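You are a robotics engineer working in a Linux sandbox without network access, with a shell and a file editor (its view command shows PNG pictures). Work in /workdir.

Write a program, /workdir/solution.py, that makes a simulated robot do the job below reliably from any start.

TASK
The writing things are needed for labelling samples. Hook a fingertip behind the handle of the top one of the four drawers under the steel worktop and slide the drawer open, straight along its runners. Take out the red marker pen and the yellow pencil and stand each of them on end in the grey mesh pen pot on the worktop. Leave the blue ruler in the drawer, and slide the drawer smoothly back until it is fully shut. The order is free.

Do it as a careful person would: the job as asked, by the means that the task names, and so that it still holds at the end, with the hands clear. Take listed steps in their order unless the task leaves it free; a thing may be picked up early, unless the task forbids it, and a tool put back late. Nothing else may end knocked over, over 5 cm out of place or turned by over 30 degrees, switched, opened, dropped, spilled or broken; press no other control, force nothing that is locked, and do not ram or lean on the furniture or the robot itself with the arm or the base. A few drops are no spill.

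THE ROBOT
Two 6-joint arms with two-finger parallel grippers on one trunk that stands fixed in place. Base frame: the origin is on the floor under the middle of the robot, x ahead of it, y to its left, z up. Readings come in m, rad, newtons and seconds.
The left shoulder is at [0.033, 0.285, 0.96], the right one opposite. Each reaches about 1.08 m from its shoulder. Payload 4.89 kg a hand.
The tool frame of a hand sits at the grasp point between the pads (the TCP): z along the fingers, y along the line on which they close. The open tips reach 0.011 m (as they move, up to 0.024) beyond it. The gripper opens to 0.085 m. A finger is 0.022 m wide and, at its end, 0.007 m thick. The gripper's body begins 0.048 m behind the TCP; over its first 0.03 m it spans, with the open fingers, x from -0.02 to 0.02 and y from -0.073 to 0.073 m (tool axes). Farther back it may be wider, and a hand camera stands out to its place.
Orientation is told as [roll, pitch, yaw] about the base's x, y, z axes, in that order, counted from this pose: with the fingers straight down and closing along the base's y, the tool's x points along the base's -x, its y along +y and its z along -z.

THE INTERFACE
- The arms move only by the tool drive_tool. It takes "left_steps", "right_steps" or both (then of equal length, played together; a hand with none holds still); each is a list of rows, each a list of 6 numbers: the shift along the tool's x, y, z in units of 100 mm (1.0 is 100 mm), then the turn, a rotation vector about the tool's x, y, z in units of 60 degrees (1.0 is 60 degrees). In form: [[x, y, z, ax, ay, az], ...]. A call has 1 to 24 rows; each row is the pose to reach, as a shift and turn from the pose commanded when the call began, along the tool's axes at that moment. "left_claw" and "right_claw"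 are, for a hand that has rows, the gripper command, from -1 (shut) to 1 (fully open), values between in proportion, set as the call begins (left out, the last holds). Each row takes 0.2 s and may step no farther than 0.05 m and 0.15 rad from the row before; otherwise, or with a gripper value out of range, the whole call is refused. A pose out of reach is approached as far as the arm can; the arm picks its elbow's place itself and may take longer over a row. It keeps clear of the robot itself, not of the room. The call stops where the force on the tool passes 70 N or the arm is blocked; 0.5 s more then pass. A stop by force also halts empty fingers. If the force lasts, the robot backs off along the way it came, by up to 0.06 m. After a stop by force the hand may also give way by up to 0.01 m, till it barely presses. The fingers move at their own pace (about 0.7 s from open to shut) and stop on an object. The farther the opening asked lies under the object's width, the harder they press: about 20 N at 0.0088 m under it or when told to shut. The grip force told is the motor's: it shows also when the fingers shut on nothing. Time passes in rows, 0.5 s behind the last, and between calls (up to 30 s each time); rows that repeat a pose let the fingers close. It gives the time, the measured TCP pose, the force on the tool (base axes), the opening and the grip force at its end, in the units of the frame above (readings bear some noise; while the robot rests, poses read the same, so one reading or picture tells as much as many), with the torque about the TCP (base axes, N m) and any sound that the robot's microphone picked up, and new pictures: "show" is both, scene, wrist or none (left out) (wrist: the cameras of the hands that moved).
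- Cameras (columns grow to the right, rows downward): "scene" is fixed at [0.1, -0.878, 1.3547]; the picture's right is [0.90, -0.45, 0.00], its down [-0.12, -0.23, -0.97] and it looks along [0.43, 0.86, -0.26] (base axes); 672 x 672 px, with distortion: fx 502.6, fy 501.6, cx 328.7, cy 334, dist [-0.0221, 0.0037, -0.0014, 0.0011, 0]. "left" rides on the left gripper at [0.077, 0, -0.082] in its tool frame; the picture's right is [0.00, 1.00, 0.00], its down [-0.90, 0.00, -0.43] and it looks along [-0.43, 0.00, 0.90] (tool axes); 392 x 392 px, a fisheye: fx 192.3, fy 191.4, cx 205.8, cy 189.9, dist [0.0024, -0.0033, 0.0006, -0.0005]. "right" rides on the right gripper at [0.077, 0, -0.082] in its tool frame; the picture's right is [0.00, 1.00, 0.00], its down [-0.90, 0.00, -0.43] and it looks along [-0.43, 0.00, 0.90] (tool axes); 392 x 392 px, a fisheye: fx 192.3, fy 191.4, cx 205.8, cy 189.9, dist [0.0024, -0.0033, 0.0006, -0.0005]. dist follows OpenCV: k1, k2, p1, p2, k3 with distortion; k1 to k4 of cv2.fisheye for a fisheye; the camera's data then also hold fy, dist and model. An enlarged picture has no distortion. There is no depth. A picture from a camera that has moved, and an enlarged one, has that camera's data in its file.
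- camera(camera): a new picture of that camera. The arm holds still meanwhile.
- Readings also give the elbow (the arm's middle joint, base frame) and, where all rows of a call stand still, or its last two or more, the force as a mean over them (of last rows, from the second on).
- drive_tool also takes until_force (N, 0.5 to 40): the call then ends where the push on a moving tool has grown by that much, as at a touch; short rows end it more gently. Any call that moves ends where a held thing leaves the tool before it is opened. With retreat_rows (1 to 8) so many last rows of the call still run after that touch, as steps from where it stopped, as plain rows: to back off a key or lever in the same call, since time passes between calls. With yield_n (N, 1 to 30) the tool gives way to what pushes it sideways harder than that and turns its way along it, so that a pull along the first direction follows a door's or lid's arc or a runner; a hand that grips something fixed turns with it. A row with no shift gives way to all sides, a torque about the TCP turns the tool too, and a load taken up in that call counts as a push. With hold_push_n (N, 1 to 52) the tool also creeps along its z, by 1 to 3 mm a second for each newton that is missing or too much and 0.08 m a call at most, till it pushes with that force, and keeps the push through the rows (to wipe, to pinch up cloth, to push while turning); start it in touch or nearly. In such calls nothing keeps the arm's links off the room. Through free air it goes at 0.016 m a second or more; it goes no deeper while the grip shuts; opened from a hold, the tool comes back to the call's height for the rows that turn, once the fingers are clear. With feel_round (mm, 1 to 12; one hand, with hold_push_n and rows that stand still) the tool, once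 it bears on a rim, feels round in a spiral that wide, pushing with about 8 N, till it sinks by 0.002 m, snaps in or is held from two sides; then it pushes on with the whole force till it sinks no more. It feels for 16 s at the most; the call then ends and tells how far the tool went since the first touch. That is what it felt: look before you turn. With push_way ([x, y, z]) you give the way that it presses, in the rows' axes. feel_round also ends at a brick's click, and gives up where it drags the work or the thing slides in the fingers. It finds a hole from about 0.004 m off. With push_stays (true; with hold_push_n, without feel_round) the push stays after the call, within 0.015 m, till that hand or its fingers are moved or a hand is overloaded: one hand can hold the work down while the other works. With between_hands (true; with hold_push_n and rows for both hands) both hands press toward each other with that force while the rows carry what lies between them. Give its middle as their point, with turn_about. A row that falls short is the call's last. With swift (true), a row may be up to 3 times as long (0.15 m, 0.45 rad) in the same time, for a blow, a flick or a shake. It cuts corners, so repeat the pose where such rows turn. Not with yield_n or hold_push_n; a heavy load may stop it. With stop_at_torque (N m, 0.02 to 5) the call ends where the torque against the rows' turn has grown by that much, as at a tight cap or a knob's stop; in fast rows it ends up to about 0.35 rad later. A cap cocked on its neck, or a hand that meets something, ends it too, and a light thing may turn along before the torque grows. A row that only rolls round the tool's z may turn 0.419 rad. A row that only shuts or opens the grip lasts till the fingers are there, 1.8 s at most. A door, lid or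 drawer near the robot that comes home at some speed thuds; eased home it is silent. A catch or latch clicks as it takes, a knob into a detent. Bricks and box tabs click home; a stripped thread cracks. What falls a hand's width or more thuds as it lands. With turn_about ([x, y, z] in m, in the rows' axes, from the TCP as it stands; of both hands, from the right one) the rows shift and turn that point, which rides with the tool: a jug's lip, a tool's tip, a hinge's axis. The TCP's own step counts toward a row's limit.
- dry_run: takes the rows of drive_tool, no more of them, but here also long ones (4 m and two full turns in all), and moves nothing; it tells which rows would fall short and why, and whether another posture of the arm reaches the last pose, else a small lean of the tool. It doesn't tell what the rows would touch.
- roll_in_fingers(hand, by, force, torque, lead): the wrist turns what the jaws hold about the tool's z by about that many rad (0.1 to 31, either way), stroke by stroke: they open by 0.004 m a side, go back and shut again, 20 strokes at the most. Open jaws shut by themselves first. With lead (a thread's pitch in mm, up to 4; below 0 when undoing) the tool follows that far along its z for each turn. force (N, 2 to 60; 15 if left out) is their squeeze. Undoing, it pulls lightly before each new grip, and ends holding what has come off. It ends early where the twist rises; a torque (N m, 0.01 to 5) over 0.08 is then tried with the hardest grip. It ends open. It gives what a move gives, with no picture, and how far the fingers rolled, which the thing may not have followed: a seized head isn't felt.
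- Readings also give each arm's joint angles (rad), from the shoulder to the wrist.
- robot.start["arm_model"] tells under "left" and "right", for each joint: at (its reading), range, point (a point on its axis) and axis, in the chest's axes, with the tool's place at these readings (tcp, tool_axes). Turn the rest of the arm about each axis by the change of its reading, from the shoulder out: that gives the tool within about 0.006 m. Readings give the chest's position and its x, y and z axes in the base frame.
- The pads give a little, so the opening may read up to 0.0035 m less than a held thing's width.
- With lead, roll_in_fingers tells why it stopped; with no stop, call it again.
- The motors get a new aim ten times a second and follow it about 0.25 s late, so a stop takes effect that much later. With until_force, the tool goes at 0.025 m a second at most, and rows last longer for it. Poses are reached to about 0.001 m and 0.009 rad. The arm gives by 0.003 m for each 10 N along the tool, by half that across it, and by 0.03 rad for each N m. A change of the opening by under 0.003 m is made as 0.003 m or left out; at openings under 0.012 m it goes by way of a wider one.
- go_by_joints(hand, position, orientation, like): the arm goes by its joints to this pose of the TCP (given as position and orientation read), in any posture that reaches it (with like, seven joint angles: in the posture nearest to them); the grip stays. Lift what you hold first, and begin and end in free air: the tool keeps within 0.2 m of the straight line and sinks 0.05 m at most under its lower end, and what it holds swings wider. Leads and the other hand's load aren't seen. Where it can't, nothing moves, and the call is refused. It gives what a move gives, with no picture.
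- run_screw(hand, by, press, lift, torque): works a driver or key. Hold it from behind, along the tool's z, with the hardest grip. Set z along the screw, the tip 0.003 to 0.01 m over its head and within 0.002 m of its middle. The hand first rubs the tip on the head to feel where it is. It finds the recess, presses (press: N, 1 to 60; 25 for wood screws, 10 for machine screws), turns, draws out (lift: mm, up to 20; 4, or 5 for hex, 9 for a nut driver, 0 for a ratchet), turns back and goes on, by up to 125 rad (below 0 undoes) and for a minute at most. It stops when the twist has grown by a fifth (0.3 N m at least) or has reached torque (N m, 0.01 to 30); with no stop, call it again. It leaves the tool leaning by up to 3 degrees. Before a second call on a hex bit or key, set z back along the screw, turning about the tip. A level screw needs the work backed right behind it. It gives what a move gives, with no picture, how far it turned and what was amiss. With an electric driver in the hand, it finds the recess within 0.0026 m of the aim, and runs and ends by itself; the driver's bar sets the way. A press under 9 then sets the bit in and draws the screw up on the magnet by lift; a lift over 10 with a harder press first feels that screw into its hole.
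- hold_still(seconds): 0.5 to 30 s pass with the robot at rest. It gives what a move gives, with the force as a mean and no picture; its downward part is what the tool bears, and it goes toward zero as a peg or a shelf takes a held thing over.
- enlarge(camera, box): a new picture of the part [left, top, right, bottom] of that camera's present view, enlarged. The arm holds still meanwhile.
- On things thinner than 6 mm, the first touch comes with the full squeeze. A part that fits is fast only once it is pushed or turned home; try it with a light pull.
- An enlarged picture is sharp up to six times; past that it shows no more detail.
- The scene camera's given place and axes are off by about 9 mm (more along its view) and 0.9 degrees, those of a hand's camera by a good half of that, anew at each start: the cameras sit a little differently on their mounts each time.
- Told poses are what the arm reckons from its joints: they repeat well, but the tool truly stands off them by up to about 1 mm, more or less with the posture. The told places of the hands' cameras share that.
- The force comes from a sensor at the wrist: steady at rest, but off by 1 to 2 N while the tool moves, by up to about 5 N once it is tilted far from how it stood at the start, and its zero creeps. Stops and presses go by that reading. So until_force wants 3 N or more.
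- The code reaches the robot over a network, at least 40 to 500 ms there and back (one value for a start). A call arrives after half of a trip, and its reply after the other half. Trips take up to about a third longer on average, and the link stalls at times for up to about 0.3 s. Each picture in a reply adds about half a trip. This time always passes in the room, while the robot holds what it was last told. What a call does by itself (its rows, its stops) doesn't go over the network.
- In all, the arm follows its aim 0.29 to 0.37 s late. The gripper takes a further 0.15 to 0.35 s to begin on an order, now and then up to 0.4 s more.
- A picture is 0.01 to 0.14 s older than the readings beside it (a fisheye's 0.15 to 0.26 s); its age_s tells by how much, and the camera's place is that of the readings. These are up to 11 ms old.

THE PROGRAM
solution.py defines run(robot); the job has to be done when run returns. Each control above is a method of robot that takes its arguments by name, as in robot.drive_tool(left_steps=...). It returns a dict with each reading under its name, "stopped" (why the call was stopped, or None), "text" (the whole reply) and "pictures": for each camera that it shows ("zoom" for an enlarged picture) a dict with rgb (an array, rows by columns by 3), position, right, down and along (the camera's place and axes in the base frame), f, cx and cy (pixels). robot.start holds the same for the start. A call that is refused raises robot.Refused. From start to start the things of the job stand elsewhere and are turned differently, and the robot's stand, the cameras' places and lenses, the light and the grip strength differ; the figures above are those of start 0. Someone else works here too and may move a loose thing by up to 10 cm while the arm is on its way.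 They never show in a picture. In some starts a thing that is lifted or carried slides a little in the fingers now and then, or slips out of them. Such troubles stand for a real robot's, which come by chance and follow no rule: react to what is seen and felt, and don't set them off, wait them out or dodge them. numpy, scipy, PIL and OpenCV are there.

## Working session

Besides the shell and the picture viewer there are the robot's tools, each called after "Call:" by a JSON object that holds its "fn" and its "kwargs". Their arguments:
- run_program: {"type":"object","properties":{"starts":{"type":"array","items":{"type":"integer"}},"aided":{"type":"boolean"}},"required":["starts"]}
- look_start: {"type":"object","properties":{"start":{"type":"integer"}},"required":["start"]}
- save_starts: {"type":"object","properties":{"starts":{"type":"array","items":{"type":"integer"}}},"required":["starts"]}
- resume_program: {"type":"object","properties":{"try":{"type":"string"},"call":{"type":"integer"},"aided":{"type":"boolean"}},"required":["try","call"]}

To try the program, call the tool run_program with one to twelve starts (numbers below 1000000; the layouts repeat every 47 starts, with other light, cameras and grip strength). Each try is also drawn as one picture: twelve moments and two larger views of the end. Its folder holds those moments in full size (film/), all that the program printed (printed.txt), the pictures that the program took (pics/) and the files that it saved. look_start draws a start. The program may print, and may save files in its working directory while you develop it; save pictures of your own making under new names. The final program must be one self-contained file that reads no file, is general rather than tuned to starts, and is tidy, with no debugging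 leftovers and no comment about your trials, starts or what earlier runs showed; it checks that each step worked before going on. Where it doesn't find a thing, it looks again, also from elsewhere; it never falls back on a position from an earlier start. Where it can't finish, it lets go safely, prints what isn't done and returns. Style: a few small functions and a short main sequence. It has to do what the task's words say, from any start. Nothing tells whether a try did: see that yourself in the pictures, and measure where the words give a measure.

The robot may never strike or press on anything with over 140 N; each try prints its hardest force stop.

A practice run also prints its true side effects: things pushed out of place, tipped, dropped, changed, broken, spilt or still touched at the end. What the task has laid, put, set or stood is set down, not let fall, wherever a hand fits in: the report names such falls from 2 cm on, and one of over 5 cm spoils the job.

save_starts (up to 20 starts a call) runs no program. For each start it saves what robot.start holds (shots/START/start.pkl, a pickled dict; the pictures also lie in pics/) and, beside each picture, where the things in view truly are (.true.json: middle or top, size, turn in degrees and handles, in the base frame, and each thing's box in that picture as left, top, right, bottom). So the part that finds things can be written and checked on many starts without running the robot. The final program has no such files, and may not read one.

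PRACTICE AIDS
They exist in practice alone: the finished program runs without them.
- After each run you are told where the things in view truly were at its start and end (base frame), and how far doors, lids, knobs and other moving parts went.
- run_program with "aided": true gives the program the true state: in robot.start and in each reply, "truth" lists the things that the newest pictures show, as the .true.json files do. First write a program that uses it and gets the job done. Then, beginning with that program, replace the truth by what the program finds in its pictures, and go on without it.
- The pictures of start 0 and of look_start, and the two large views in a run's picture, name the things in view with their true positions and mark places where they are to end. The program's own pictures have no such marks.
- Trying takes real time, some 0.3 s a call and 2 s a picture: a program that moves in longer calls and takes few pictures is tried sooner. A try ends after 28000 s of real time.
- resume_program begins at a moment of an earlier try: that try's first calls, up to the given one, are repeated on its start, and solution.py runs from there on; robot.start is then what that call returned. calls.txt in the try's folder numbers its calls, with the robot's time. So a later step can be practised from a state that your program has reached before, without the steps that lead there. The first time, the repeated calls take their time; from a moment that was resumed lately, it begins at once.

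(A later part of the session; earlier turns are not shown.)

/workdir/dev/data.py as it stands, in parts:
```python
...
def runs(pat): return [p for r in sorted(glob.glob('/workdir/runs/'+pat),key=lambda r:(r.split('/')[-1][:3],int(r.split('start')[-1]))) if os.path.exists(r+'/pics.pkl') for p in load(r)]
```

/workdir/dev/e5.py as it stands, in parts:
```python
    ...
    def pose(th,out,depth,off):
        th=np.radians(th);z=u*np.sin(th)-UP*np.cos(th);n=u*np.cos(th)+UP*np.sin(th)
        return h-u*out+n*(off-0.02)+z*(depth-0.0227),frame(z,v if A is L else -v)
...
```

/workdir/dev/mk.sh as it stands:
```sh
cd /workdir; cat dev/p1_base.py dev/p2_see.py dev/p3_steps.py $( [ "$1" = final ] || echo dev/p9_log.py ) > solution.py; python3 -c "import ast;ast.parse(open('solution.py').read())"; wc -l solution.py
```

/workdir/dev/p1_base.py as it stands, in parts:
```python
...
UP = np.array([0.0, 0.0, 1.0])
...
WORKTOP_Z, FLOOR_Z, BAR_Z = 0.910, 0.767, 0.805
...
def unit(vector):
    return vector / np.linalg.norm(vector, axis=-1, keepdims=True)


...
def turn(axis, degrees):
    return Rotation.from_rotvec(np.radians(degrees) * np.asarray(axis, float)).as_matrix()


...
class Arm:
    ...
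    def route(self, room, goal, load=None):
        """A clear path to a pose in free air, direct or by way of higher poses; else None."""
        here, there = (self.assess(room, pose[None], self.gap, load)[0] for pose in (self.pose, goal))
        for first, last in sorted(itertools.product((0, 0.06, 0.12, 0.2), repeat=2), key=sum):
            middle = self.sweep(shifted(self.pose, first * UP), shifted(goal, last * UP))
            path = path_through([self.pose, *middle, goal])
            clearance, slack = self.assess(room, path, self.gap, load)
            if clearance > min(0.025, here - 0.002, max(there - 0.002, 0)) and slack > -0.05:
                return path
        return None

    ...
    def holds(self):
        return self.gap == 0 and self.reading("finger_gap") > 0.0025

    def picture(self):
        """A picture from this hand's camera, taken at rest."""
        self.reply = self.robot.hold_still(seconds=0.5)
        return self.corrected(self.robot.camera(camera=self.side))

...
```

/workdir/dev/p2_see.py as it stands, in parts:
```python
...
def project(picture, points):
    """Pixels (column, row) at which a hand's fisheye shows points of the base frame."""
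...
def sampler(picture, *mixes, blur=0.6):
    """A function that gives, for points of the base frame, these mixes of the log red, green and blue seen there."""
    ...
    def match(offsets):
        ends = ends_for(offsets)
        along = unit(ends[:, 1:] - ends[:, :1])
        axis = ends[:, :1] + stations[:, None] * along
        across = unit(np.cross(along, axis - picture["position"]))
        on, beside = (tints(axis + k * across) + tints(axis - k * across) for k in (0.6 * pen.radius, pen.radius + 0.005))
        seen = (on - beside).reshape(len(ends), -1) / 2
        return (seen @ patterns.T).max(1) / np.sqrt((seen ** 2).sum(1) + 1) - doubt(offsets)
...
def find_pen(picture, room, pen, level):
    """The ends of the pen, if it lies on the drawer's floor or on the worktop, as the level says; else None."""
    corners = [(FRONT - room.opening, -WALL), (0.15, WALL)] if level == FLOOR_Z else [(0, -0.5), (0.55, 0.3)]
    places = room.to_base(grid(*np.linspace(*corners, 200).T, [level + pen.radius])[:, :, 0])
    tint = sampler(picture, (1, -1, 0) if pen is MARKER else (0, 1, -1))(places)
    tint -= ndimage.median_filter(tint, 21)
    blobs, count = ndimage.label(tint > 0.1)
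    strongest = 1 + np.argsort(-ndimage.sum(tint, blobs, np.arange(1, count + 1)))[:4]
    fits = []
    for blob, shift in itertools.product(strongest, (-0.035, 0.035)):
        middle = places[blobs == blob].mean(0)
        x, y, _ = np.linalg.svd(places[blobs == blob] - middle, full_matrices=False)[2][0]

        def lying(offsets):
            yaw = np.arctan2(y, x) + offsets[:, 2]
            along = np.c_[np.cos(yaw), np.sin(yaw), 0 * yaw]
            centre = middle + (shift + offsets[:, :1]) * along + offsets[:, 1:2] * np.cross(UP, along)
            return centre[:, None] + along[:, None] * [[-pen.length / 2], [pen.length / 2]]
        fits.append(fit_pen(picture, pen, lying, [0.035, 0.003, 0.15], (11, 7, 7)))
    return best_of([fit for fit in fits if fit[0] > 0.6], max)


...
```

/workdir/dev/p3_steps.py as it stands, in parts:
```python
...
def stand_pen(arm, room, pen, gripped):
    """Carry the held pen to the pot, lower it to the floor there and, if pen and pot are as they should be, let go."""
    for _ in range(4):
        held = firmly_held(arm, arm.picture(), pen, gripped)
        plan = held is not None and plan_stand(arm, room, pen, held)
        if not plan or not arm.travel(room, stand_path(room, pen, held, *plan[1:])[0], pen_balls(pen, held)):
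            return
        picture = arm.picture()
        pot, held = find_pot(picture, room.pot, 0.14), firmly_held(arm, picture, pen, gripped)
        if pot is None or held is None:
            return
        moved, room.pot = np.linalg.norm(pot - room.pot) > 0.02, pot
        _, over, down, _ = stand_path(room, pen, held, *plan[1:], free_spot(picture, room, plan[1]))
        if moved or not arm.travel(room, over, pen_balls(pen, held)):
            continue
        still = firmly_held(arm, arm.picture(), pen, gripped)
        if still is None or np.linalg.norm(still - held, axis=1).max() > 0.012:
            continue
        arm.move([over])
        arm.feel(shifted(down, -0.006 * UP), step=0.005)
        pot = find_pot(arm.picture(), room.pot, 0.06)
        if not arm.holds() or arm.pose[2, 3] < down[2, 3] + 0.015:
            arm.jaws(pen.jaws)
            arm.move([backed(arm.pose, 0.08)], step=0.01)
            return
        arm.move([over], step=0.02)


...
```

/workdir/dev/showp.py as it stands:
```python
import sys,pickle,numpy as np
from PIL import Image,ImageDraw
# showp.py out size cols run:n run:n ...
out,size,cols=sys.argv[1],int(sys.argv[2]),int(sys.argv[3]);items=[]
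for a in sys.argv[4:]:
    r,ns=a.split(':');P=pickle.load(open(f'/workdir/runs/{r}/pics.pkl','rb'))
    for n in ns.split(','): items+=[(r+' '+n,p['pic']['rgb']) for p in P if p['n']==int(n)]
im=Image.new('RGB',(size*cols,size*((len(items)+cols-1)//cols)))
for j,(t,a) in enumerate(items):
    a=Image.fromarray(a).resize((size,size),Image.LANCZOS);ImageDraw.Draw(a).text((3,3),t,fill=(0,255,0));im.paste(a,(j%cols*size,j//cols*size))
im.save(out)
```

```bash
cd /workdir; python3 - <<'E'
import re
def sub(f,a,b):
    s=open(f).read();assert s.count(a)==1,(f,a,s.count(a));open(f,'w').write(s.replace(a,b))
sub('dev/p2_see.py',"if level == FLOOR_Z else","if level < BAR_Z else")
sub('dev/p1_base.py','''        for first, last in sorted(itertools.product((0, 0.06, 0.12, 0.2), repeat=2), key=sum):
''','''        lifts = sorted(itertools.product((0, 0.03, 0.07, 0.12, 0.2), repeat=2), key=sum)
        for wanted, (first, last) in itertools.product((0.025, 0.01), lifts):
''')
sub('dev/p1_base.py',"min(0.025, here","min(wanted, here")
sub('dev/p3_steps.py','''        if not arm.holds() or arm.pose[2, 3] < down[2, 3] + 0.015:
''','''        inside = pot is not None and np.linalg.norm(pot - room.pot) < 0.025
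        if not arm.holds() or (inside and arm.pose[2, 3] < down[2, 3] + 0.015):
''')
E
cat > dev/summ.py <<'E'
import sys,re,glob,os
# one line a run: the sequence of steps with the weakest scores
for r in sorted(glob.glob('/workdir/runs/'+sys.argv[1]),key=lambda r:(r.split('/')[-1][:3],int(r.split('start')[-1]))):
    if not os.path.exists(r+'/log.txt'): print(r,'no log');continue
    L=open(r+'/log.txt').read().split('\n');out=[];who='';n=0;t=0;low={}
    for l in L:
        if l[:3].strip().isdigit():
            n=int(l[:3]);m=re.search(r' t=([\d.]+)',l);t=m.group(1) if m else t
            if 'STOP' in l and 'feel' not in l: out.append('STOP@%d'%n)
            for m in re.findall(r'!!(\w+) (\w+)',l):
                if m[1]!='click': out.append('%s:%s@%d'%(m[0][-6:],m[1],n))
        m=re.match(r"\s+# (\w+) \[(.*?)\] -> (.*)",l)
        if not m: continue
        f,p,rest=m.groups();p={'':'',"'red marker'":'M',"'yellow pencil'":'P'}[p];none=rest.startswith(('None','False'))
        s=re.search(r'score ([\d.-]+)',rest);e=re.search(r'ERR (\d+)',rest)
        if s and not none: low[f]=min(low.get(f,1),float(s.group(1)))
        if e and int(e.group(1))>10: out.append('%s%s-err%s@%d'%(f,p,e.group(1),n))
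        if f in('find_cabinet','fit_cabinet','find_pot','find_pen','pen_in_hand','pen_in_pot','plan_nudge','pull_drawer','take_pen') and none: out.append('no-%s%s%s@%d'%(f,p,'(%s)'%s.group(1) if s else '',n))
        elif f in('take_pen','nudge_pen','lay_pen','stand_pen'): out.append(f[:-4]+p)
        m=re.search(r'TRUEMOVE (\[.*?\])',rest)
        if m and max(map(abs,eval(m.group(1))))>6: out.append('slid%s@%d'%(str([int(v) for v in eval(m.group(1))]).replace(' ',''),n))
    pr=open(r+'/printed.txt').read() if os.path.exists(r+'/printed.txt') else ''
    print(os.path.basename(r),'n=%d t=%s'%(n,t),' '.join(out[:45]),'|',' '.join('%s=%.2f'%(k.split('_')[-1] if k!='pen_in_pot' else 'inpot',v) for k,v in low.items()),'|',' '.join(re.findall('Not done.*',pr)))
E
sh dev/mk.sh; python3 dev/summ.py '012_*' | cut -c1-400
```

```text
957 solution.py
012_start11 n=52 t=134.8 no-find_penM(0.15)@26 no-find_penM(0.16)@29 no-find_penM(0.18)@32 no-find_penM(0.49)@35 no-find_penM(0.50)@40 find_penP-err44@43 no-plan_nudgeP@43 | cabinet=0.81 pot=0.80 pen=0.68 | Not done: standing the red marker in the pot (it was not found). Not done: standing the yellow pencil in the pot (it lies out of reach).
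012_start12 n=424 t=787.7 takeM standM nudgeP takeP standP layP takeP standP layP takeP standP layP takeP standP layP takeP standP layP takeP standP layP takeP standP layP takeP standP layP takeP standP layP | cabinet=0.83 pot=0.79 pen=0.85 hand=0.92 inpot=0.71 | Not done: standing the yellow pencil in the pot (it got away too often).
012_start13 n=72 t=163.1 no-find_penM(0.17)@22 no-find_penM(0.15)@25 no-find_penM(0.17)@28 no-find_penM(0.46)@31 no-find_penM(0.50)@34 takeP standP | cabinet=0.78 pot=0.76 pen=0.85 hand=0.94 inpot=0.94 | Not done: standing the red marker in the pot (it was not found).
```

Call:
{"fn": "run_program", "kwargs": {"starts": [5,11,12,13,14,15,16,17,18,19,20,21], "aided": true}}

```text
start 5: the program ran to its end; ended at 219 s after 85 calls; force stops 0; side effects: none; picture: runs/013_start5/film.png
truly, at the start (base frame, m): top sink unit drawer middle [0.975, 0.164, 0.787], slid to 0.0 (shut 0.0, open 0.475); pen pot middle [0.791, -0.099, 0.959], turned 105.0 degrees
truly, at the end (base frame, m): top sink unit drawer middle [0.975, 0.164, 0.787], slid to -0.0 (shut 0.0, open 0.475); marker pen middle [0.806, -0.102, 0.979], turned 150.0 degrees; pen pot middle [0.791, -0.099, 0.959], turned 105.0 degrees; pencil middle [0.801, -0.116, 0.987], turned -25.0 degrees
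truly, parts that move: top sink unit drawer slides from 0 (shut) to 475 (open) mm: 0 at the start, 0 to 442.6 on the way, -0 at the end; second sink unit drawer slides from 0 (shut) to 475 (open) mm: 0 at the start, 0 to 0 on the way, 0 at the end; third sink unit drawer slides from 0 (shut) to 475 (open) mm: 0 at the start, 0 to 0 on the way, 0 at the end

start 11: the program ran to its end; ended at 756 s after 371 calls; force stops 0; side effects: none; picture: runs/013_start11/film.png
truly, at the start (base frame, m): top sink unit drawer middle [0.825, -0.086, 0.787], slid to 0.0 (shut 0.0, open 0.475); pen pot middle [0.931, -0.244, 0.959], turned 99.0 degrees
truly, at the end (base frame, m): top sink unit drawer middle [0.825, -0.086, 0.787], slid to -0.0 (shut 0.0, open 0.475); marker pen middle [0.932, -0.242, 0.975], turned 16.0 degrees; pen pot middle [0.926, -0.242, 0.959], turned 102.0 degrees; pencil middle [0.938, -0.225, 0.987], turned -168.0 degrees
truly, parts that move: top sink unit drawer slides from 0 (shut) to 475 (open) mm: 0 at the start, 0 to 350.8 on the way, -0 at the end; second sink unit drawer slides from 0 (shut) to 475 (open) mm: 0 at the start, 0 to 0 on the way, 0 at the end; third sink unit drawer slides from 0 (shut) to 475 (open) mm: 0 at the start, 0 to 0 on the way, 0 at the end

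start 12: the program ran to its end; ended at 241 s after 101 calls; force stops 0; side effects: none; picture: runs/013_start12/film.png
truly, at the start (base frame, m): top sink unit drawer middle [1.025, 0.014, 0.787], slid to 0.0 (shut 0.0, open 0.475); pen pot middle [1.068, -0.151, 0.959], turned 166.0 degrees
truly, at the end (base frame, m): top sink unit drawer middle [1.025, 0.014, 0.787], slid to -0.0 (shut 0.0, open 0.475); marker pen middle [1.082, -0.148, 0.979], turned 16.0 degrees; pen pot middle [1.068, -0.151, 0.959], turned 166.0 degrees; pencil middle [1.088, -0.16, 0.988], turned 17.0 degrees
truly, parts that move: top sink unit drawer slides from 0 (shut) to 475 (open) mm: 0 at the start, 0 to 461.7 on the way, -0 at the end; second sink unit drawer slides from 0 (shut) to 475 (open) mm: 0 at the start, 0 to 0 on the way, 0 at the end; third sink unit drawer slides from 0 (shut) to 475 (open) mm: 0 at the start, 0 to 0 on the way, 0 at the end

start 13: the program ran to its end; ended at 230 s after 104 calls; force stops 0; side effects: none; picture: runs/013_start13/film.png
truly, at the start (base frame, m): top sink unit drawer middle [0.925, 0.014, 0.787], slid to 0.0 (shut 0.0, open 0.475); pen pot middle [0.728, -0.194, 0.959], turned 162.0 degrees
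truly, at the end (base frame, m): top sink unit drawer middle [0.925, 0.014, 0.787], slid to -0.0 (shut 0.0, open 0.475); marker pen middle [0.74, -0.206, 0.98], turned 134.0 degrees; pen pot middle [0.728, -0.195, 0.959], turned 162.0 degrees; pencil middle [0.737, -0.181, 0.985], turned -143.0 degrees
truly, parts that move: top sink unit drawer slides from 0 (shut) to 475 (open) mm: 0 at the start, 0 to 451.7 on the way, -0 at the end; second sink unit drawer slides from 0 (shut) to 475 (open) mm: 0 at the start, 0 to 0 on the way, 0 at the end; third sink unit drawer slides from 0 (shut) to 475 (open) mm: 0 at the start, 0 to 0 on the way, 0 at the end

start 14: the program ran to its end; ended at 522 s after 249 calls; force stops 0; side effects: none; picture: runs/013_start14/film.png
truly, at the start (base frame, m): top sink unit drawer middle [0.975, 0.164, 0.787], slid to 0.0 (shut 0.0, open 0.475); pen pot middle [0.946, -0.076, 0.959], turned -53.0 degrees
truly, at the end (base frame, m): top sink unit drawer middle [0.535, 0.164, 0.787], slid to 0.4401 (shut 0.0, open 0.475); marker pen middle [0.962, -0.08, 0.979], turned 158.0 degrees; pen pot middle [0.947, -0.077, 0.959], turned -53.0 degrees; pencil middle [0.96, -0.095, 0.998], turned -170.0 degrees
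truly, parts that move: top sink unit drawer slides from 0 (shut) to 475 (open) mm: 0 at the start, 0 to 440.2 on the way, 440.1 at the end; second sink unit drawer slides from 0 (shut) to 475 (open) mm: 0 at the start, 0 to 0 on the way, 0 at the end; third sink unit drawer slides from 0 (shut) to 475 (open) mm: 0 at the start, 0 to 0 on the way, 0 at the end
Not done: shutting the drawer (the drawer was not felt at its stop).

start 15: the program ran to its end; ended at 199 s after 84 calls; force stops 0; side effects: none; picture: runs/013_start15/film.png
truly, at the start (base frame, m): top sink unit drawer middle [0.947, -0.149, 0.787], slid to 0.0 (shut 0.0, open 0.475); pen pot middle [0.666, -0.327, 0.959], turned -69.0 degrees
truly, at the end (base frame, m): top sink unit drawer middle [0.947, -0.149, 0.787], slid to -0.0 (shut 0.0, open 0.475); marker pen middle [0.67, -0.342, 0.979], turned -63.0 degrees; pen pot middle [0.666, -0.327, 0.959], turned -69.0 degrees; pencil middle [0.682, -0.335, 0.986], turned -53.0 degrees; tap spout middle [0.635, -0.779, 1.182], turned to 0.0 degrees (shut 0.0, open 60.0)
truly, parts that move: top sink unit drawer slides from 0 (shut) to 475 (open) mm: 0 at the start, 0 to 464.2 on the way, -0 at the end; tap spout turns from 0 (shut) to 60 (open) degrees: 0 at the start, 0 to 0 on the way, 0 at the end; second sink unit drawer slides from 0 (shut) to 475 (open) mm: 0 at the start, 0 to 0 on the way, 0 at the end; third sink unit drawer slides from 0 (shut) to 475 (open) mm: 0 at the start, 0 to 0 on the way, 0 at the end

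start 16: the program ran to its end; ended at 697 s after 302 calls; force stops 0; side effects: none; picture: runs/013_start16/film.png
truly, at the start (base frame, m): top sink unit drawer middle [1.088, -0.078, 0.787], slid to 0.0 (shut 0.0, open 0.475); pen pot middle [0.955, -0.305, 0.959], turned 98.0 degrees
truly, at the end (base frame, m): top sink unit drawer middle [1.088, -0.078, 0.787], slid to -0.0 (shut 0.0, open 0.475); marker pen middle [0.97, -0.305, 0.979], turned 9.0 degrees; pen pot middle [0.955, -0.305, 0.959], turned 98.0 degrees; pencil middle [0.969, -0.291, 0.988], turned 5.0 degrees; tap spout middle [0.777, -0.709, 1.182], turned to 0.0 degrees (shut 0.0, open 60.0)
truly, parts that move: top sink unit drawer slides from 0 (shut) to 475 (open) mm: 0 at the start, 0 to 463.3 on the way, -0 at the end; tap spout turns from 0 (shut) to 60 (open) degrees: 0 at the start, 0 to 0 on the way, 0 at the end; second sink unit drawer slides from 0 (shut) to 475 (open) mm: 0 at the start, 0 to 0 on the way, 0 at the end; third sink unit drawer slides from 0 (shut) to 475 (open) mm: 0 at the start, 0 to 0 on the way, 0 at the end

start 17: the program ran to its end; ended at 264 s after 116 calls; force stops 0; side effects: none; picture: runs/013_start17/film.png
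truly, at the start (base frame, m): top sink unit drawer middle [1.125, 0.114, 0.787], slid to 0.0 (shut 0.0, open 0.475); pen pot middle [1.009, -0.209, 0.959], turned -128.0 degrees
truly, at the end (base frame, m): top sink unit drawer middle [1.125, 0.114, 0.787], slid to -0.0 (shut 0.0, open 0.475); marker pen middle [1.023, -0.203, 0.979], turned -160.0 degrees; pen pot middle [1.01, -0.209, 0.959], turned -128.0 degrees; pencil middle [1.029, -0.216, 0.988], turned 23.0 degrees
truly, parts that move: top sink unit drawer slides from 0 (shut) to 475 (open) mm: 0 at the start, 0 to 462.5 on the way, -0 at the end; second sink unit drawer slides from 0 (shut) to 475 (open) mm: 0 at the start, 0 to 0 on the way, 0 at the end; third sink unit drawer slides from 0 (shut) to 475 (open) mm: 0 at the start, 0 to 0 on the way, 0 at the end

start 18: the program ran to its end; ended at 229 s after 93 calls; force stops 0; side effects: none; picture: runs/013_start18/film.png
truly, at the start (base frame, m): top sink unit drawer middle [0.925, 0.114, 0.787], slid to 0.0 (shut 0.0, open 0.475); pen pot middle [0.73, -0.262, 0.959], turned 26.0 degrees
truly, at the end (base frame, m): top sink unit drawer middle [0.925, 0.114, 0.787], slid to -0.0 (shut 0.0, open 0.475); marker pen middle [0.745, -0.258, 0.979], turned -169.0 degrees; pen pot middle [0.73, -0.262, 0.959], turned 26.0 degrees; pencil middle [0.725, -0.278, 0.985], turned 101.0 degrees
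truly, parts that move: top sink unit drawer slides from 0 (shut) to 475 (open) mm: 0 at the start, 0 to 454.4 on the way, -0 at the end; second sink unit drawer slides from 0 (shut) to 475 (open) mm: 0 at the start, 0 to 0 on the way, 0 at the end; third sink unit drawer slides from 0 (shut) to 475 (open) mm: 0 at the start, 0 to 0 on the way, 0 at the end

start 19: the program crashed; ended at 1095 s after 574 calls; force stops 0; side effects: pencil was dropped, not set down; picture: runs/013_start19/film.png
truly, at the start (base frame, m): top sink unit drawer middle [0.925, 0.114, 0.787], slid to 0.0 (shut 0.0, open 0.475); pen pot middle [0.786, -0.083, 0.959], turned -94.0 degrees
truly, at the end (base frame, m): top sink unit drawer middle [0.476, 0.114, 0.787], slid to 0.4486 (shut 0.0, open 0.475); marker pen middle [0.8, -0.092, 0.98], turned 149.0 degrees; pen pot middle [0.785, -0.083, 0.959], turned -94.0 degrees; pencil middle [0.856, 0.116, 0.919], turned 49.0 degrees; microfibre cloth middle [0.832, 0.198, 0.913], its own corners [[0.718, 0.316, 0.913], [0.713, 0.092, 0.914], [0.939, 0.085, 0.913], [0.944, 0.309, 0.914]], 100% lying open; ruler middle [0.729, 0.16, 0.769], turned -90.0 degrees
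truly, parts that move: top sink unit drawer slides from 0 (shut) to 475 (open) mm: 0 at the start, 0 to 448.6 on the way, 448.6 at the end; second sink unit drawer slides from 0 (shut) to 475 (open) mm: 0 at the start, 0 to 0 on the way, 0 at the end; third sink unit drawer slides from 0 (shut) to 475 (open) mm: 0 at the start, 0 to 0 on the way, 0 at the end
call cap

start 20: the program ran to its end; ended at 1083 s after 410 calls; force stops 0; side effects: none; picture: runs/013_start20/film.png
truly, at the start (base frame, m): top sink unit drawer middle [0.975, 0.164, 0.787], slid to 0.0 (shut 0.0, open 0.475); pen pot middle [0.903, -0.164, 0.959], turned 81.0 degrees
truly, at the end (base frame, m): top sink unit drawer middle [0.975, 0.164, 0.787], slid to -0.0 (shut 0.0, open 0.475); marker pen middle [0.907, -0.169, 0.975], turned -39.0 degrees; pen pot middle [0.904, -0.165, 0.959], turned 81.0 degrees; pencil middle [0.991, 0.16, 0.771], turned -91.0 degrees
truly, parts that move: top sink unit drawer slides from 0 (shut) to 475 (open) mm: 0 at the start, 0 to 444.3 on the way, -0 at the end; second sink unit drawer slides from 0 (shut) to 475 (open) mm: 0 at the start, 0 to 0 on the way, 0 at the end; third sink unit drawer slides from 0 (shut) to 475 (open) mm: 0 at the start, 0 to 0 on the way, 0 at the end
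Not done: standing the yellow pencil in the pot (it got away too often).

start 21: the program ran to its end; ended at 337 s after 149 calls; force stops 0; side effects: none; picture: runs/013_start21/film.png
truly, at the start (base frame, m): top sink unit drawer middle [0.925, 0.114, 0.787], slid to 0.0 (shut 0.0, open 0.475); pen pot middle [1.004, -0.131, 0.959], turned -105.0 degrees
truly, at the end (base frame, m): top sink unit drawer middle [0.925, 0.114, 0.787], slid to -0.0 (shut 0.0, open 0.475); marker pen middle [1.019, -0.121, 0.98], turned -157.0 degrees; pen pot middle [1.004, -0.131, 0.959], turned -105.0 degrees; pencil middle [1.021, -0.134, 0.986], turned -160.0 degrees
truly, parts that move: top sink unit drawer slides from 0 (shut) to 475 (open) mm: 0 at the start, 0 to 448.4 on the way, -0 at the end; second sink unit drawer slides from 0 (shut) to 475 (open) mm: 0 at the start, 0 to 0 on the way, 0 at the end; third sink unit drawer slides from 0 (shut) to 475 (open) mm: 0 at the start, 0 to 0 on the way, 0 at the end; tap spout turns from 0 (shut) to 60 (open) degrees: 0 at the start, 0 to 0 on the way, 0 at the end
```

```bash
cd /workdir; python3 dev/summ.py '013_*' | cut -c1-900
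```

```text
013_start5 n=85 t=218.7 takeM standM takeP standP pen_in_potP-err22@75 | cabinet=0.81 pot=0.73 pen=0.90 hand=0.96 inpot=0.70 | 
013_start11 n=371 t=756.2 nudgeM takeM find_pot-err11@57 standM nudgeP takeP standP layP takeP no-find_pot(0.26)@124 no-find_pot(0.32)@137 no-find_pot(0.29)@150 no-find_pot(0.34)@163 standP layP takeP no-find_pot(0.23)@197 standP layP takeP find_pot-err34@238 find_pot-err34@252 find_pot-err55@266 find_pot-err34@280 standP layP takeP find_pot-err31@315 find_pot-err31@329 find_pot-err32@343 standP | cabinet=0.82 pot=0.63 pen=0.83 hand=0.73 inpot=0.83 | 
013_start12 n=101 t=241.3 takeM standM nudgeP takeP standP pen_in_potP-err42@93 | cabinet=0.83 pot=0.72 pen=0.87 hand=0.72 inpot=0.81 | 
013_start13 n=104 t=229.7 takeM no-find_pot(0.57)@45 standM takeP standP | cabinet=0.77 pot=0.65 pen=0.87 hand=0.95 inpot=0.72 | 
013_start14 n=249 t=521.4 takeM no-find_pot(0.55)@41 no-find_pot(0.56)@54 no-find_pot(0.57)@68 no-find_pot(0.56)@82 standM layM takeM no-find_pot(0.55)@119 no-find_pot(0.56)@132 no-find_pot(0.57)@146 no-find_pot(0.54)@159 standM layM takeM no-find_pot(0.56)@197 standM pen_in_potM-err23@217 takeP standP | cabinet=0.83 pot=0.61 pen=0.88 hand=0.80 inpot=0.67 | Not done: shutting the drawer (the drawer was not felt at its stop).
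013_start15 n=84 t=199.4 takeM standM takeP standP | cabinet=0.76 pot=0.64 pen=0.87 hand=0.82 inpot=0.82 | 
013_start16 n=302 t=697.3 takeM standM takeP standP layP takeP standP layP no-take_penP@148 takeP standP layP takeP standP layP takeP standP | cabinet=0.78 pot=0.63 pen=0.85 hand=0.76 inpot=0.79 | 
013_start17 n=116 t=263.6 no-fit_cabinet(0.76)@5 takeM standM takeP standP layP takeP standP pen_in_potP-err15@109 | cabinet=0.76 pot=0.64 pen=0.88 hand=0.92 inpot=0.69 | 
013_start18 n=93 t=229.1 takeM standM takeP standP pen_in_potP-err12@83 | cabinet=0.84 pot=0.61 pen=0.86 hand=0.95 inpot=0.74 | 
013_start19 n=574 t=1095.3 takeM slid[4,0,7]@39 slid[6,0,8]@42 standM takeP no-find_pot(0.34)@76 pen_in_potM-err23@82 no-find_pot(0.29)@90 pen_in_potM-err23@96 standP layP no-take_penP@123 takeP no-find_pot(0.36)@148 pen_in_potM-err18@154 no-find_pot(0.28)@162 pen_in_potM-err23@168 no-find_pot(0.37)@176 pen_in_potM-err20@182 no-find_pot(0.23)@190 standP layP takeP no-find_pot(0.32)@225 pen_in_potM-err23@231 no-find_pot(0.41)@239 pen_in_potM-err23@245 no-find_pot(0.36)@253 pen_in_potM-err22@259 slid[7,-1,1]@262 no-find_pot(0.27)@267 standP slid[7,-1,2]@270 layP takeP pen_in_potM-err22@294 no-find_pot(0.37)@302 pen_in_potM-err18@308 pen_in_potM-err21@316 no-find_pot(0.47)@324 pen_in_potM-err19@330 no-find_pot(0.42)@338 standP layP takeP | cabinet=0.87 pot=0.70 pen=0.89 hand=0.94 inpot=0.67 | 
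013_start20 n=410 t=1082.4 takeM no-find_pot(0.57)@33 standM layM takeM no-find_pot(0.54)@62 standM layM takeM no-find_pot(0.55)@91 standM layM takeM no-find_pot(0.56)@120 standM layM takeM no-find_pot(0.57)@149 standM layM takeM find_pot-err12@186 standM nudgeP takeP standP layP no-take_penP@241 takeP standP layP takeP standP layP takeP standP layP takeP standP layP takeP standP layP takeP standP | cabinet=0.83 pot=0.58 pen=0.86 hand=0.79 inpot=0.84 | Not done: standing the yellow pencil in the pot (it got away too often).
013_start21 n=149 t=336.5 find_pot-err17@8 takeM slid[-17,1,39]@34 standM slid[-17,1,39]@36 layM takeM standM nudgeP takeP standP layP takeP standP pen_in_potP-err21@141 | cabinet=0.88 pot=0.69 pen=0.86 hand=0.92 inpot=0.67 | 
```

```bash
cd /workdir; python3 dev/showp.py /tmp/m.png 392 4 013_start14:41 013_start11:124,238 013_start19:76 013_start20:33 013_start13:45 013_start19:82 013_start11:57; echo; sed -n '/^2[34][0-9] /,$p' runs/013_start14/log.txt | cut -c1-170 | tail -14
```

```text
      # pen_in_hand ['yellow pencil'] -> [[-0.0332, 0.0019, 0.0106], [0.1225, 0.0019, 0.0836]] score 0.97 TRUEMOVE [1.0, 1.0, 0.0] SEENMOVE [0.0, 1.0, 0.0]
239 drive_tool stand_pen right n=1 t=494.9 p=[0.9328, -0.1026, 1.2173] F=[-1.6, 0.4, 0.9] gap=0.0075
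240 drive_tool feel<stand_pen right n=17 t=499.2 p=[0.9325, -0.1027, 1.1335] F=[-1.2, 0.7, 1.0] gap=0.0075
241 drive_tool feel<stand_pen right n=16 t=503.3 p=[0.9329, -0.1035, 1.0625] F=[-0.8, -0.2, 2.0] gap=0.0075 STOP stopped in row 16 (right hand): the force on the tool cha
243 camera stand_pen [pencil [0.949, -0.096, 1.0] yaw -167.0 z [0.914, 1.086]]
      # find_pot [] -> [0.9487, -0.0729, 0.91] score 0.79 ERR 4
244 drive_tool jaws<stand_pen right n=5 t=507.1 p=[0.9328, -0.1035, 1.0626] F=[-1.5, 0.1, 0.7] gap=0.0241
245 drive_tool stand_pen right n=9 t=509.8 p=[0.8684, -0.1283, 1.1023] F=[-0.9, 0.4, -0.1] gap=0.0241
      # stand_pen ['yellow pencil'] -> None
246 drive_tool travel<look_at<locate_pot right n=7 t=513.1 p=[0.8664, -0.0753, 1.1618] F=[-1.8, -0.1, 0.7] gap=0.0853
248 camera look_at<locate_pot [pencil [0.96, -0.095, 0.998] yaw -170.0 z [0.913, 1.082]]
      # find_pot [] -> [0.9475, -0.0754, 0.91] score 0.88 ERR 2
      # pen_in_pot ['yellow pencil'] -> [[0.9774, -0.0954, 0.913], [0.9512, -0.091, 1.0829]] score 0.90 ERR 5
249 drive_tool travel<take_turn right n=23 t=521.4 p=[0.4399, -0.6107, 1.3281] F=[-1.0, 0.4, -0.2] gap=0.0853
```

View /tmp/m.png

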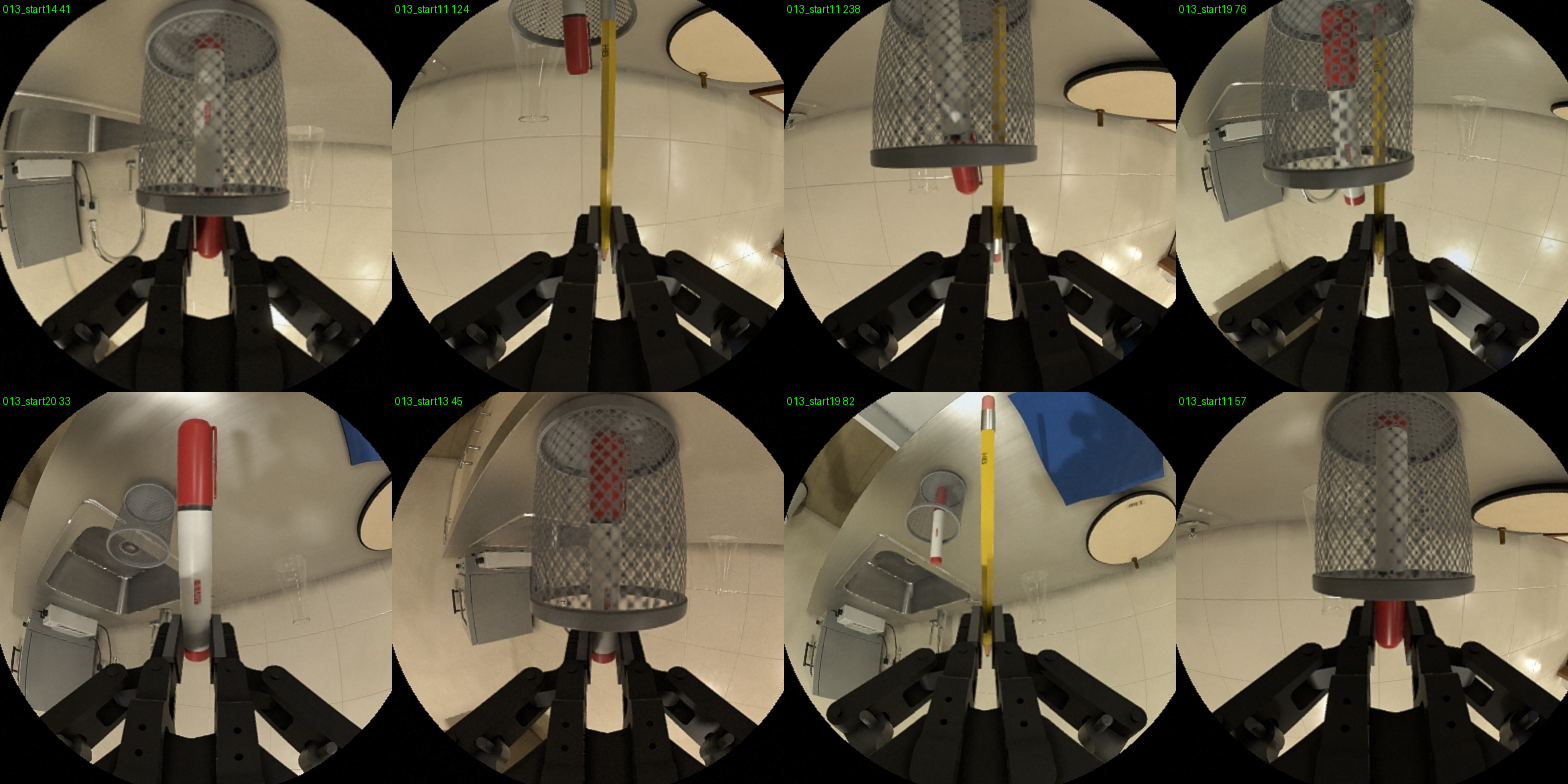

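```bash
cd /workdir; cat > dev/seg.py <<'E'
import sys,re
# seg.py run from to : compact log lines
r,a,b=sys.argv[1],int(sys.argv[2]),int(sys.argv[3]);n=0
for l in open(f'/workdir/runs/{r}/log.txt').read().split('\n'):
    if l[:3].strip().isdigit(): n=int(l[:3])
    if a<=n<=b:
        l=l.replace('drive_tool ','').replace('stopped in row','row').replace(', ',',').replace('      #','  #').replace("'",'')
        l=re.sub(r'\((right|left) hand\): the force on the tool changed.*','touch',l);l=re.sub(r' t=[\d.]+','',l)
        l=re.sub(r'(\d\.\d\d\d)\d',r'\1',l) if 'gap' not in l else l
        print(l[:190])
E
python3 dev/seg.py 013_start16 52 72; echo; python3 dev/seg.py 013_start11 116 125;  echo; grep -n "yaw" runs/013_start19/log.txt | grep -n "pencil" | sed -n '1,400p' | awk -F'pencil' '{print substr($1,1,40) $2}' | cut -c1-120 | awk '{print}' | tail -12
```

```text
 53 camera take_pen
  # find_pen [yellow pencil] -> [[0.736,0.183,0.771],[0.874,0.081,0.771]] score 0.96 ERR 1
 54 take_pen right n=4 p=[0.7455,0.1732,0.8186] F=[1.4,1.0,1.6] gap=0.0244
 55 feel<take_pen right n=15 p=[0.7559,0.1675,0.7955] F=[0.6,0.3,2.6] gap=0.0244 STOP row 15 touch
 56 take_pen right n=1 p=[0.7555,0.1679,0.7965] F=[0.7,0.3,1.5] gap=0.0244
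 57 jaws<take_pen right n=5 p=[0.7555,0.1679,0.7966] F=[0.8,0.4,1.8] gap=0.0068
 58 take_pen right n=12 p=[0.7469,0.1766,1.003] F=[1.2,1.0,1.6] gap=0.0068
  # take_pen [yellow pencil] -> [[-0.033,0.000,0.012],[0.122,0.000,0.085]]
 60 camera stand_pen [pencil [0.797,0.142,0.978] yaw 144.0 z [0.974,0.982]]
  # pen_in_hand [yellow pencil] -> [[-0.033,-0.000,0.012],[0.122,-0.000,0.085]] score 0.96 TRUEMOVE [-0.0,-1.0,-1.0] SEENMOVE [0.0,-1.0,0.0]
 61 travel<stand_pen right n=13 p=[0.8071,-0.0297,1.0905] F=[1.1,0.1,0.7] gap=0.0068
 62 travel<stand_pen right n=13 p=[0.8652,-0.2371,1.1774] F=[1.7,0.7,1.1] gap=0.0068
 64 camera stand_pen [pencil [0.859,-0.239,1.112] yaw 8.0 z [1.034,1.19]]
  # find_pot [] -> [0.959,-0.305,0.91] score 0.91 ERR 4
  # pen_in_hand [yellow pencil] -> [[-0.033,-0.001,0.012],[0.122,-0.001,0.085]] score 0.96 TRUEMOVE [-0.0,-1.0,-1.0] SEENMOVE [0.0,-1.0,0.0]
  # pen_in_pot [red marker] -> [[0.948,-0.308,0.913],[1.002,-0.300,1.036]] score 0.85 ERR 5
  # free_spot [] -> [-0.002,0.021,0.0]
 65 travel<stand_pen right n=6 p=[0.9397,-0.2846,1.2193] F=[2.8,0.5,2.2] gap=0.0068
 67 camera stand_pen [pencil [0.959,-0.283,1.156] yaw 14.0 z [1.07,1.242]]
  # pen_in_hand [yellow pencil] -> [[-0.030,-0.001,0.008],[0.112,-0.001,0.103]] score 0.96 TRUEMOVE [1.0,-1.0,-1.0] SEENMOVE [-4.0,-2.0,6.0]
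 69 camera stand_pen
  # pen_in_hand [yellow pencil] -> [[-0.030,-0.001,0.008],[0.112,-0.001,0.103]] score 0.96 TRUEMOVE [1.0,-1.0,-1.0] SEENMOVE [-4.0,-2.0,6.0]
 70 travel<stand_pen right n=6 p=[0.8696,-0.2355,1.177] F=[2.0,0.4,2.1] gap=0.0068
 72 camera stand_pen [pencil [0.864,-0.238,1.111] yaw 8.0 z [1.033,1.189]]
  # find_pot [] -> [0.958,-0.305,0.91] score 0.91 ERR 3
  # pen_in_hand [yellow pencil] -> [[-0.033,-0.001,0.012],[0.122,-0.001,0.085]] score 0.95 TRUEMOVE [-0.0,-2.0,-0.0] SEENMOVE [0.0,-2.0,0.0]
  # pen_in_pot [red marker] -> [[0.945,-0.308,0.913],[1.001,-0.300,1.035]] score 0.85 ERR 4
  # free_spot [] -> [-0.002,0.021,0.0]

117 camera stand_pen [pencil [0.809,-0.188,1.13] yaw 11.0 z [1.075,1.184]]
  # find_pot [] -> [0.927,-0.242,0.91] score 0.90 ERR 3
  # pen_in_hand [yellow pencil] -> [[-0.035,0.000,0.015],[0.134,0.000,0.043]] score 0.97 TRUEMOVE [0.0,-1.0,-1.0] SEENMOVE [-1.0,1.0,8.0]
  # pen_in_pot [red marker] -> [[0.904,-0.255,0.913],[0.971,-0.24,1.029]] score 0.86 ERR 1
  # free_spot [] -> [-0.004,0.021,0.0]
118 travel<stand_pen right n=8 p=[0.9107,-0.2246,1.2111] F=[-3.3,-3.1,-1.7] gap=0.0072
120 camera stand_pen [pencil [0.918,-0.224,1.157] yaw 11.0 z [1.073,1.241]]
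  # pen_in_hand [yellow pencil] -> [[-0.035,0.001,0.015],[0.134,0.001,0.043]] score 0.96 TRUEMOVE [1.0,-1.0,-1.0] SEENMOVE [-1.0,1.0,8.0]
121 stand_pen right n=1 p=[0.9105,-0.2244,1.2092] F=[-2.7,-3.0,-1.7] gap=0.0072
122 feel<stand_pen right n=17 p=[0.9107,-0.2247,1.1446] F=[-2.6,-2.4,-0.2] gap=0.0067 STOP row 15 touch
124 camera stand_pen [marker pen [0.935,-0.243,0.975] yaw 16.0 z [0.912,1.038]] [pen pot [0.928,-0.243,0.959] yaw 100.0 z [0.91,1.008]] [pencil [0.917,-0.224,1.092] yaw 11.0 z [1.008,1.176]]
  # find_pot [] -> None score 0.26
125 stand_pen right n=4 p=[0.9105,-0.2247,1.2103] F=[-2.2,-2.7,-1.8] gap=0.0067

108:625:515 camera stand_pen [ [0.777, -0.103, 1.153] yaw -32.0 z [1.067, 1.239]]
109:630:520 camera stand_pen [ [0.777, -0.103, 1.0] yaw -31.0 z [0.914, 1.086]]
110:633:523 camera stand_pen [ [0.777, -0.103, 1.153] yaw -34.0 z [1.067, 1.239]]
111:636:526 camera stand_pen [ [0.743, 0.045, 1.128] yaw -34.0 z [1.073, 1.182]]
112:642:529 camera stand_pen [ [0.807, -0.072, 1.153] yaw -35.0 z [1.067, 1.239]]
113:647:534 camera stand_pen [ [0.807, -0.073, 1.0] yaw -37.0 z [0.914, 1.086]]
114:650:537 camera stand_pen [ [0.808, -0.073, 1.153] yaw -30.0 z [1.067, 1.239]]
115:663:548 camera look_at<locate_pot [ [0.492, 0.119, 0.771] yaw -90.0 z [0.767, 0.775]]
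116:678:561 camera stand_pen [ [0.493, 0.118, 0.965] yaw -91.0 z [0.946, 0.983]]
117:681:564 camera stand_pen [ [0.753, 0.041, 1.118] yaw -35.0 z [1.053, 1.183]]
118:687:567 camera stand_pen [ [0.782, -0.106, 1.151] yaw -50.0 z [1.065, 1.237]]
119:694:573 camera look_at<locate_pot [ [0.856, 0.116, 0.919] yaw 49.0 z [0.913, 0.924]]
```

```bash
cd /workdir; python3 dev/seg.py 013_start19 555 574; python3 dev/showp.py /tmp/m.png 392 4 013_start19:561,564,567,573 013_start16:64,67 013_start11:117 013_start21:34
```

```text
555 take_pen left n=4 p=[0.4935,0.0661,0.8171] F=[0.0,1.6,0.1] gap=0.0239
556 feel<take_pen left n=15 p=[0.4934,0.0661,0.7922] F=[-0.7,1.6,0.6] gap=0.0239 STOP row 15 touch
557 take_pen left n=1 p=[0.4935,0.0665,0.7931] F=[0.1,1.3,0.0] gap=0.0239
558 jaws<take_pen left n=5 p=[0.4935,0.0665,0.7933] F=[-0.1,1.4,0.2] gap=0.0068
559 take_pen left n=12 p=[0.4926,0.0664,1.0] F=[-0.3,1.2,-0.4] gap=0.0065
  # take_pen [yellow pencil] -> [[-0.035,0.0,0.022],[0.136,0.000,0.022]]
561 camera stand_pen [pencil [0.493,0.118,0.965] yaw -91.0 z [0.946,0.983]]
  # pen_in_hand [yellow pencil] -> [[-0.035,0.001,0.016],[0.134,0.001,0.044]] score 0.97 TRUEMOVE [2.0,-1.0,13.0] SEENMOVE [-1.0,1.0,8.0]
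562 travel<stand_pen left n=13 p=[0.7703,0.029,1.1772] F=[2.0,1.1,-0.4] gap=0.0065
564 camera stand_pen [pencil [0.753,0.041,1.118] yaw -35.0 z [1.053,1.183]]
  # find_pot [] -> [0.788,-0.083,0.91] score 0.76 ERR 3
  # pen_in_hand [yellow pencil] -> [[-0.035,0.001,0.016],[0.134,0.001,0.044]] score 0.95 TRUEMOVE [2.0,-0.0,13.0] SEENMOVE [-1.0,1.0,8.0]
  # pen_in_pot [red marker] -> [[0.784,-0.080,0.913],[0.820,-0.111,1.039]] score 0.73 ERR 5
  # free_spot [] -> [-0.012,-0.018,0.0]
565 travel<stand_pen left n=8 p=[0.7644,-0.094,1.2115] F=[4.1,1.5,0.7] gap=0.0065
567 camera stand_pen [pencil [0.782,-0.106,1.151] yaw -50.0 z [1.065,1.237]]
  # pen_in_hand [yellow pencil] -> [[-0.035,0.001,0.015],[0.134,0.001,0.047]] score 0.95 TRUEMOVE [3.0,-0.0,13.0] SEENMOVE [-1.0,1.0,9.0]
569 camera stand_pen
  # pen_in_hand [yellow pencil] -> [[-0.035,0.001,0.016],[0.134,0.001,0.044]] score 0.95 TRUEMOVE [3.0,-0.0,13.0] SEENMOVE [-1.0,1.0,8.0]
570 travel<stand_pen left n=8 p=[0.7677,0.0272,1.1974] F=[1.5,0.8,0.4] gap=0.0000 STOP row 8 (left hand): the held thing left the tool; the commanded pose is now the  !!heard thud
  # stand_pen [yellow pencil] -> None
571 travel<look_at<locate_pot left n=9 p=[0.7077,-0.0832,1.1619] F=[1.8,2.2,0.2] gap=0.0851
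573 camera look_at<locate_pot [pencil [0.856,0.116,0.919] yaw 49.0 z [0.913,0.924]]
  # find_pot [] -> [0.789,-0.082,0.91] score 0.95 ERR 5
  # pen_in_pot [yellow pencil] -> None score 0.23
574 travel<look_at<locate_pot left n=6 p=[0.7173,-0.0483,1.162] F=[1.3,0.7,-0.6] gap=0.0851
```

View /tmp/m.png

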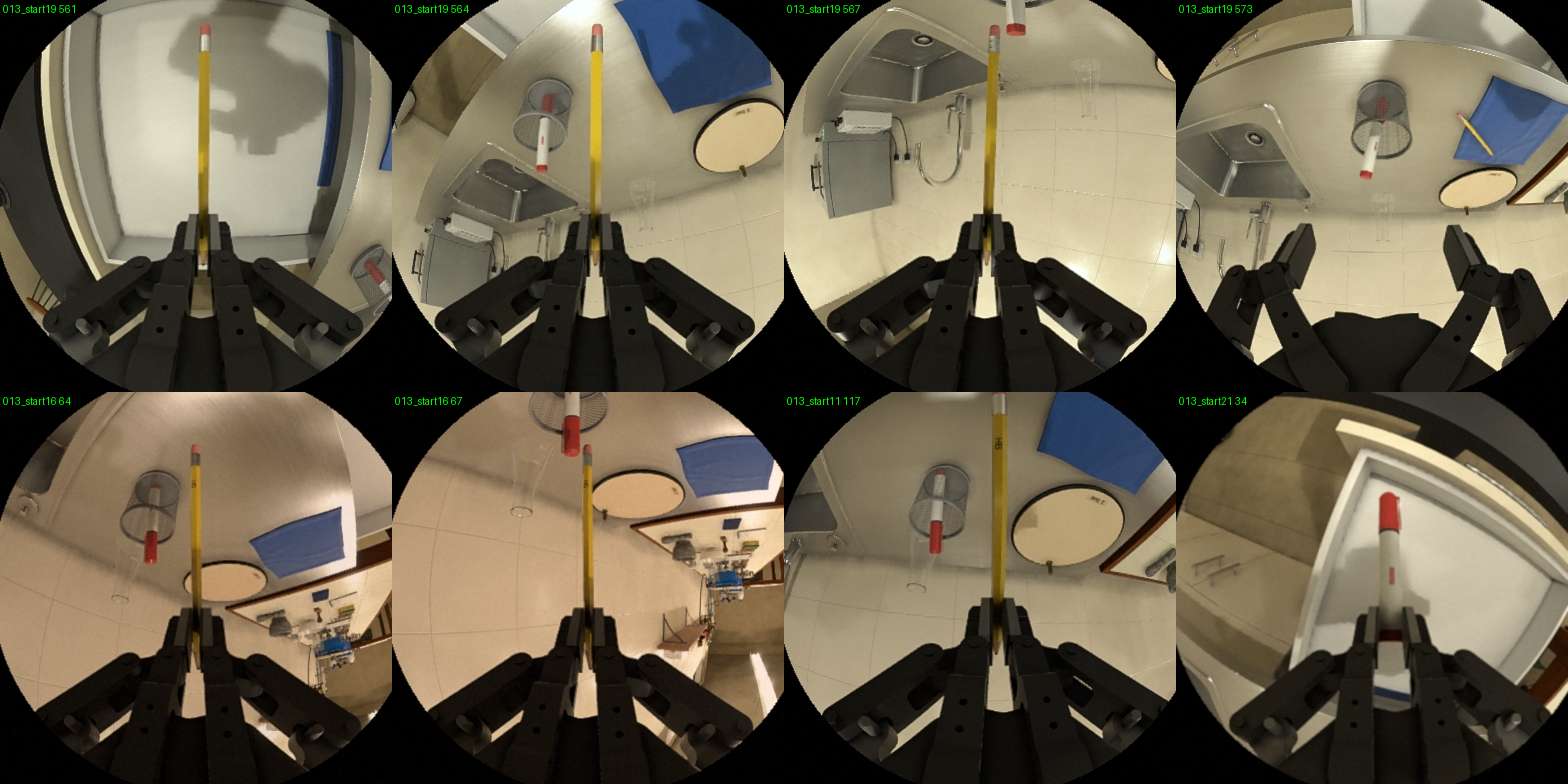

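```bash
cd /workdir; cat > /tmp/d3.py <<'E'
exec(open('/workdir/dev/data.py').read())
P=runs('012_*')+runs('013_*')
# classify stand_pen pictures
def potof(p):
    return np.r_[p['T']['pen pot']['centre'][:2],0.91] if 'pen pot' in p['T'] else None
down=[p for p in P if p['who']=='stand_pen' and potof(p) is not None and np.linalg.norm((p['pic']['position']-potof(p))[:2])<0.16 and p['pic']['position'][2]<1.06]
other=[p for p in P if p['who']=='stand_pen' and not any(p is q for q in down)]
print(len(down),len(other))
def tex(picture):
    L=np.log(picture['rgb'].astype(np.float32).mean(2)+25)
    return cv2.GaussianBlur(np.abs(cv2.GaussianBlur(L,(0,0),0.8)-cv2.GaussianBlur(L,(0,0),2.5)),(0,0),2)
def sides(picture,pot):
    grey=sampler(picture,(-2,0,1),blur=2)
    d=(pot-picture['position'])*(1,1,0);s=unit(np.cross(d,UP))/np.sqrt(1-(0.04/np.linalg.norm(d))**2)
    h=np.linspace(0.05,0.095,10)[:,None]*UP
    return [np.tanh(10*(grey(pot+h+k*0.036*s)-grey(pot+h+k*0.046*s))).mean() for k in(1,-1)]
def mesh(picture,pot):
    T=tex(picture);d=unit((pot-picture['position'])*(1,1,0));out=[]
    for a in(-45,45):
        pts=pot+np.linspace(0.05,0.08,10)[:,None]*UP-0.04*turn(UP,a)@d
        out.append(np.median(ndimage.map_coordinates(T,project(picture,pts)[::-1],order=1,mode='nearest')))
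    return out
rng=np.random.default_rng(0)
S=np.array([[min(sides(p['pic'],potof(p)+np.r_[rng.normal(0,0.0015,2),0])),min(mesh(p['pic'],potof(p)))] for p in down])
print('pos sides',np.round(np.sort(S[:,0])[:12],2),'mesh',np.round(np.sort(S[:,1])[:12],3),np.median(S,0))
N=[]
for q in other[::2]:
    p=down[rng.integers(len(down))];pic=dict(p['pic'],rgb=q['pic']['rgb']);N.append([min(sides(pic,potof(p))),min(mesh(pic,potof(p)))])
N=np.array(N);print('neg sides',np.round(np.sort(N[:,0])[-12:],2),'mesh',np.round(np.sort(N[:,1])[-12:],3),np.median(N,0))
for sh in(0.02,0.035,0.05):
    N=[]
    for p in down:
        d=unit((potof(p)-p['pic']['position'])*(1,1,0));h=potof(p)+sh*np.cross(UP,d)*rng.choice([-1,1]);N.append([min(sides(p['pic'],h)),min(mesh(p['pic'],h))])
    N=np.array(N);print(sh,np.round(np.percentile(N,[50,90,100],axis=0).T,3).tolist())
E
python3 /tmp/d3.py
```

```text
62 356
pos sides [-0.21  0.14  0.19  0.22  0.24  0.24  0.25  0.28  0.33  0.34  0.35  0.35] mesh [0.021 0.023 0.024 0.024 0.024 0.025 0.025 0.025 0.025 0.025 0.026 0.026] [0.6920015  0.03439285]
neg sides [0.24 0.26 0.27 0.3  0.34 0.37 0.4  0.42 0.45 0.47 0.54 0.86] mesh [0.014 0.014 0.014 0.014 0.017 0.02  0.02  0.021 0.022 0.023 0.023 0.027] [-0.15573253  0.00377577]
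0.02 [[-0.237, 0.161, 0.503], [0.007, 0.032, 0.075]]
0.035 [[-0.087, 0.37, 0.809], [0.011, 0.031, 0.049]]
0.05 [[-0.177, 0.098, 0.46], [0.009, 0.039, 0.06]]
```

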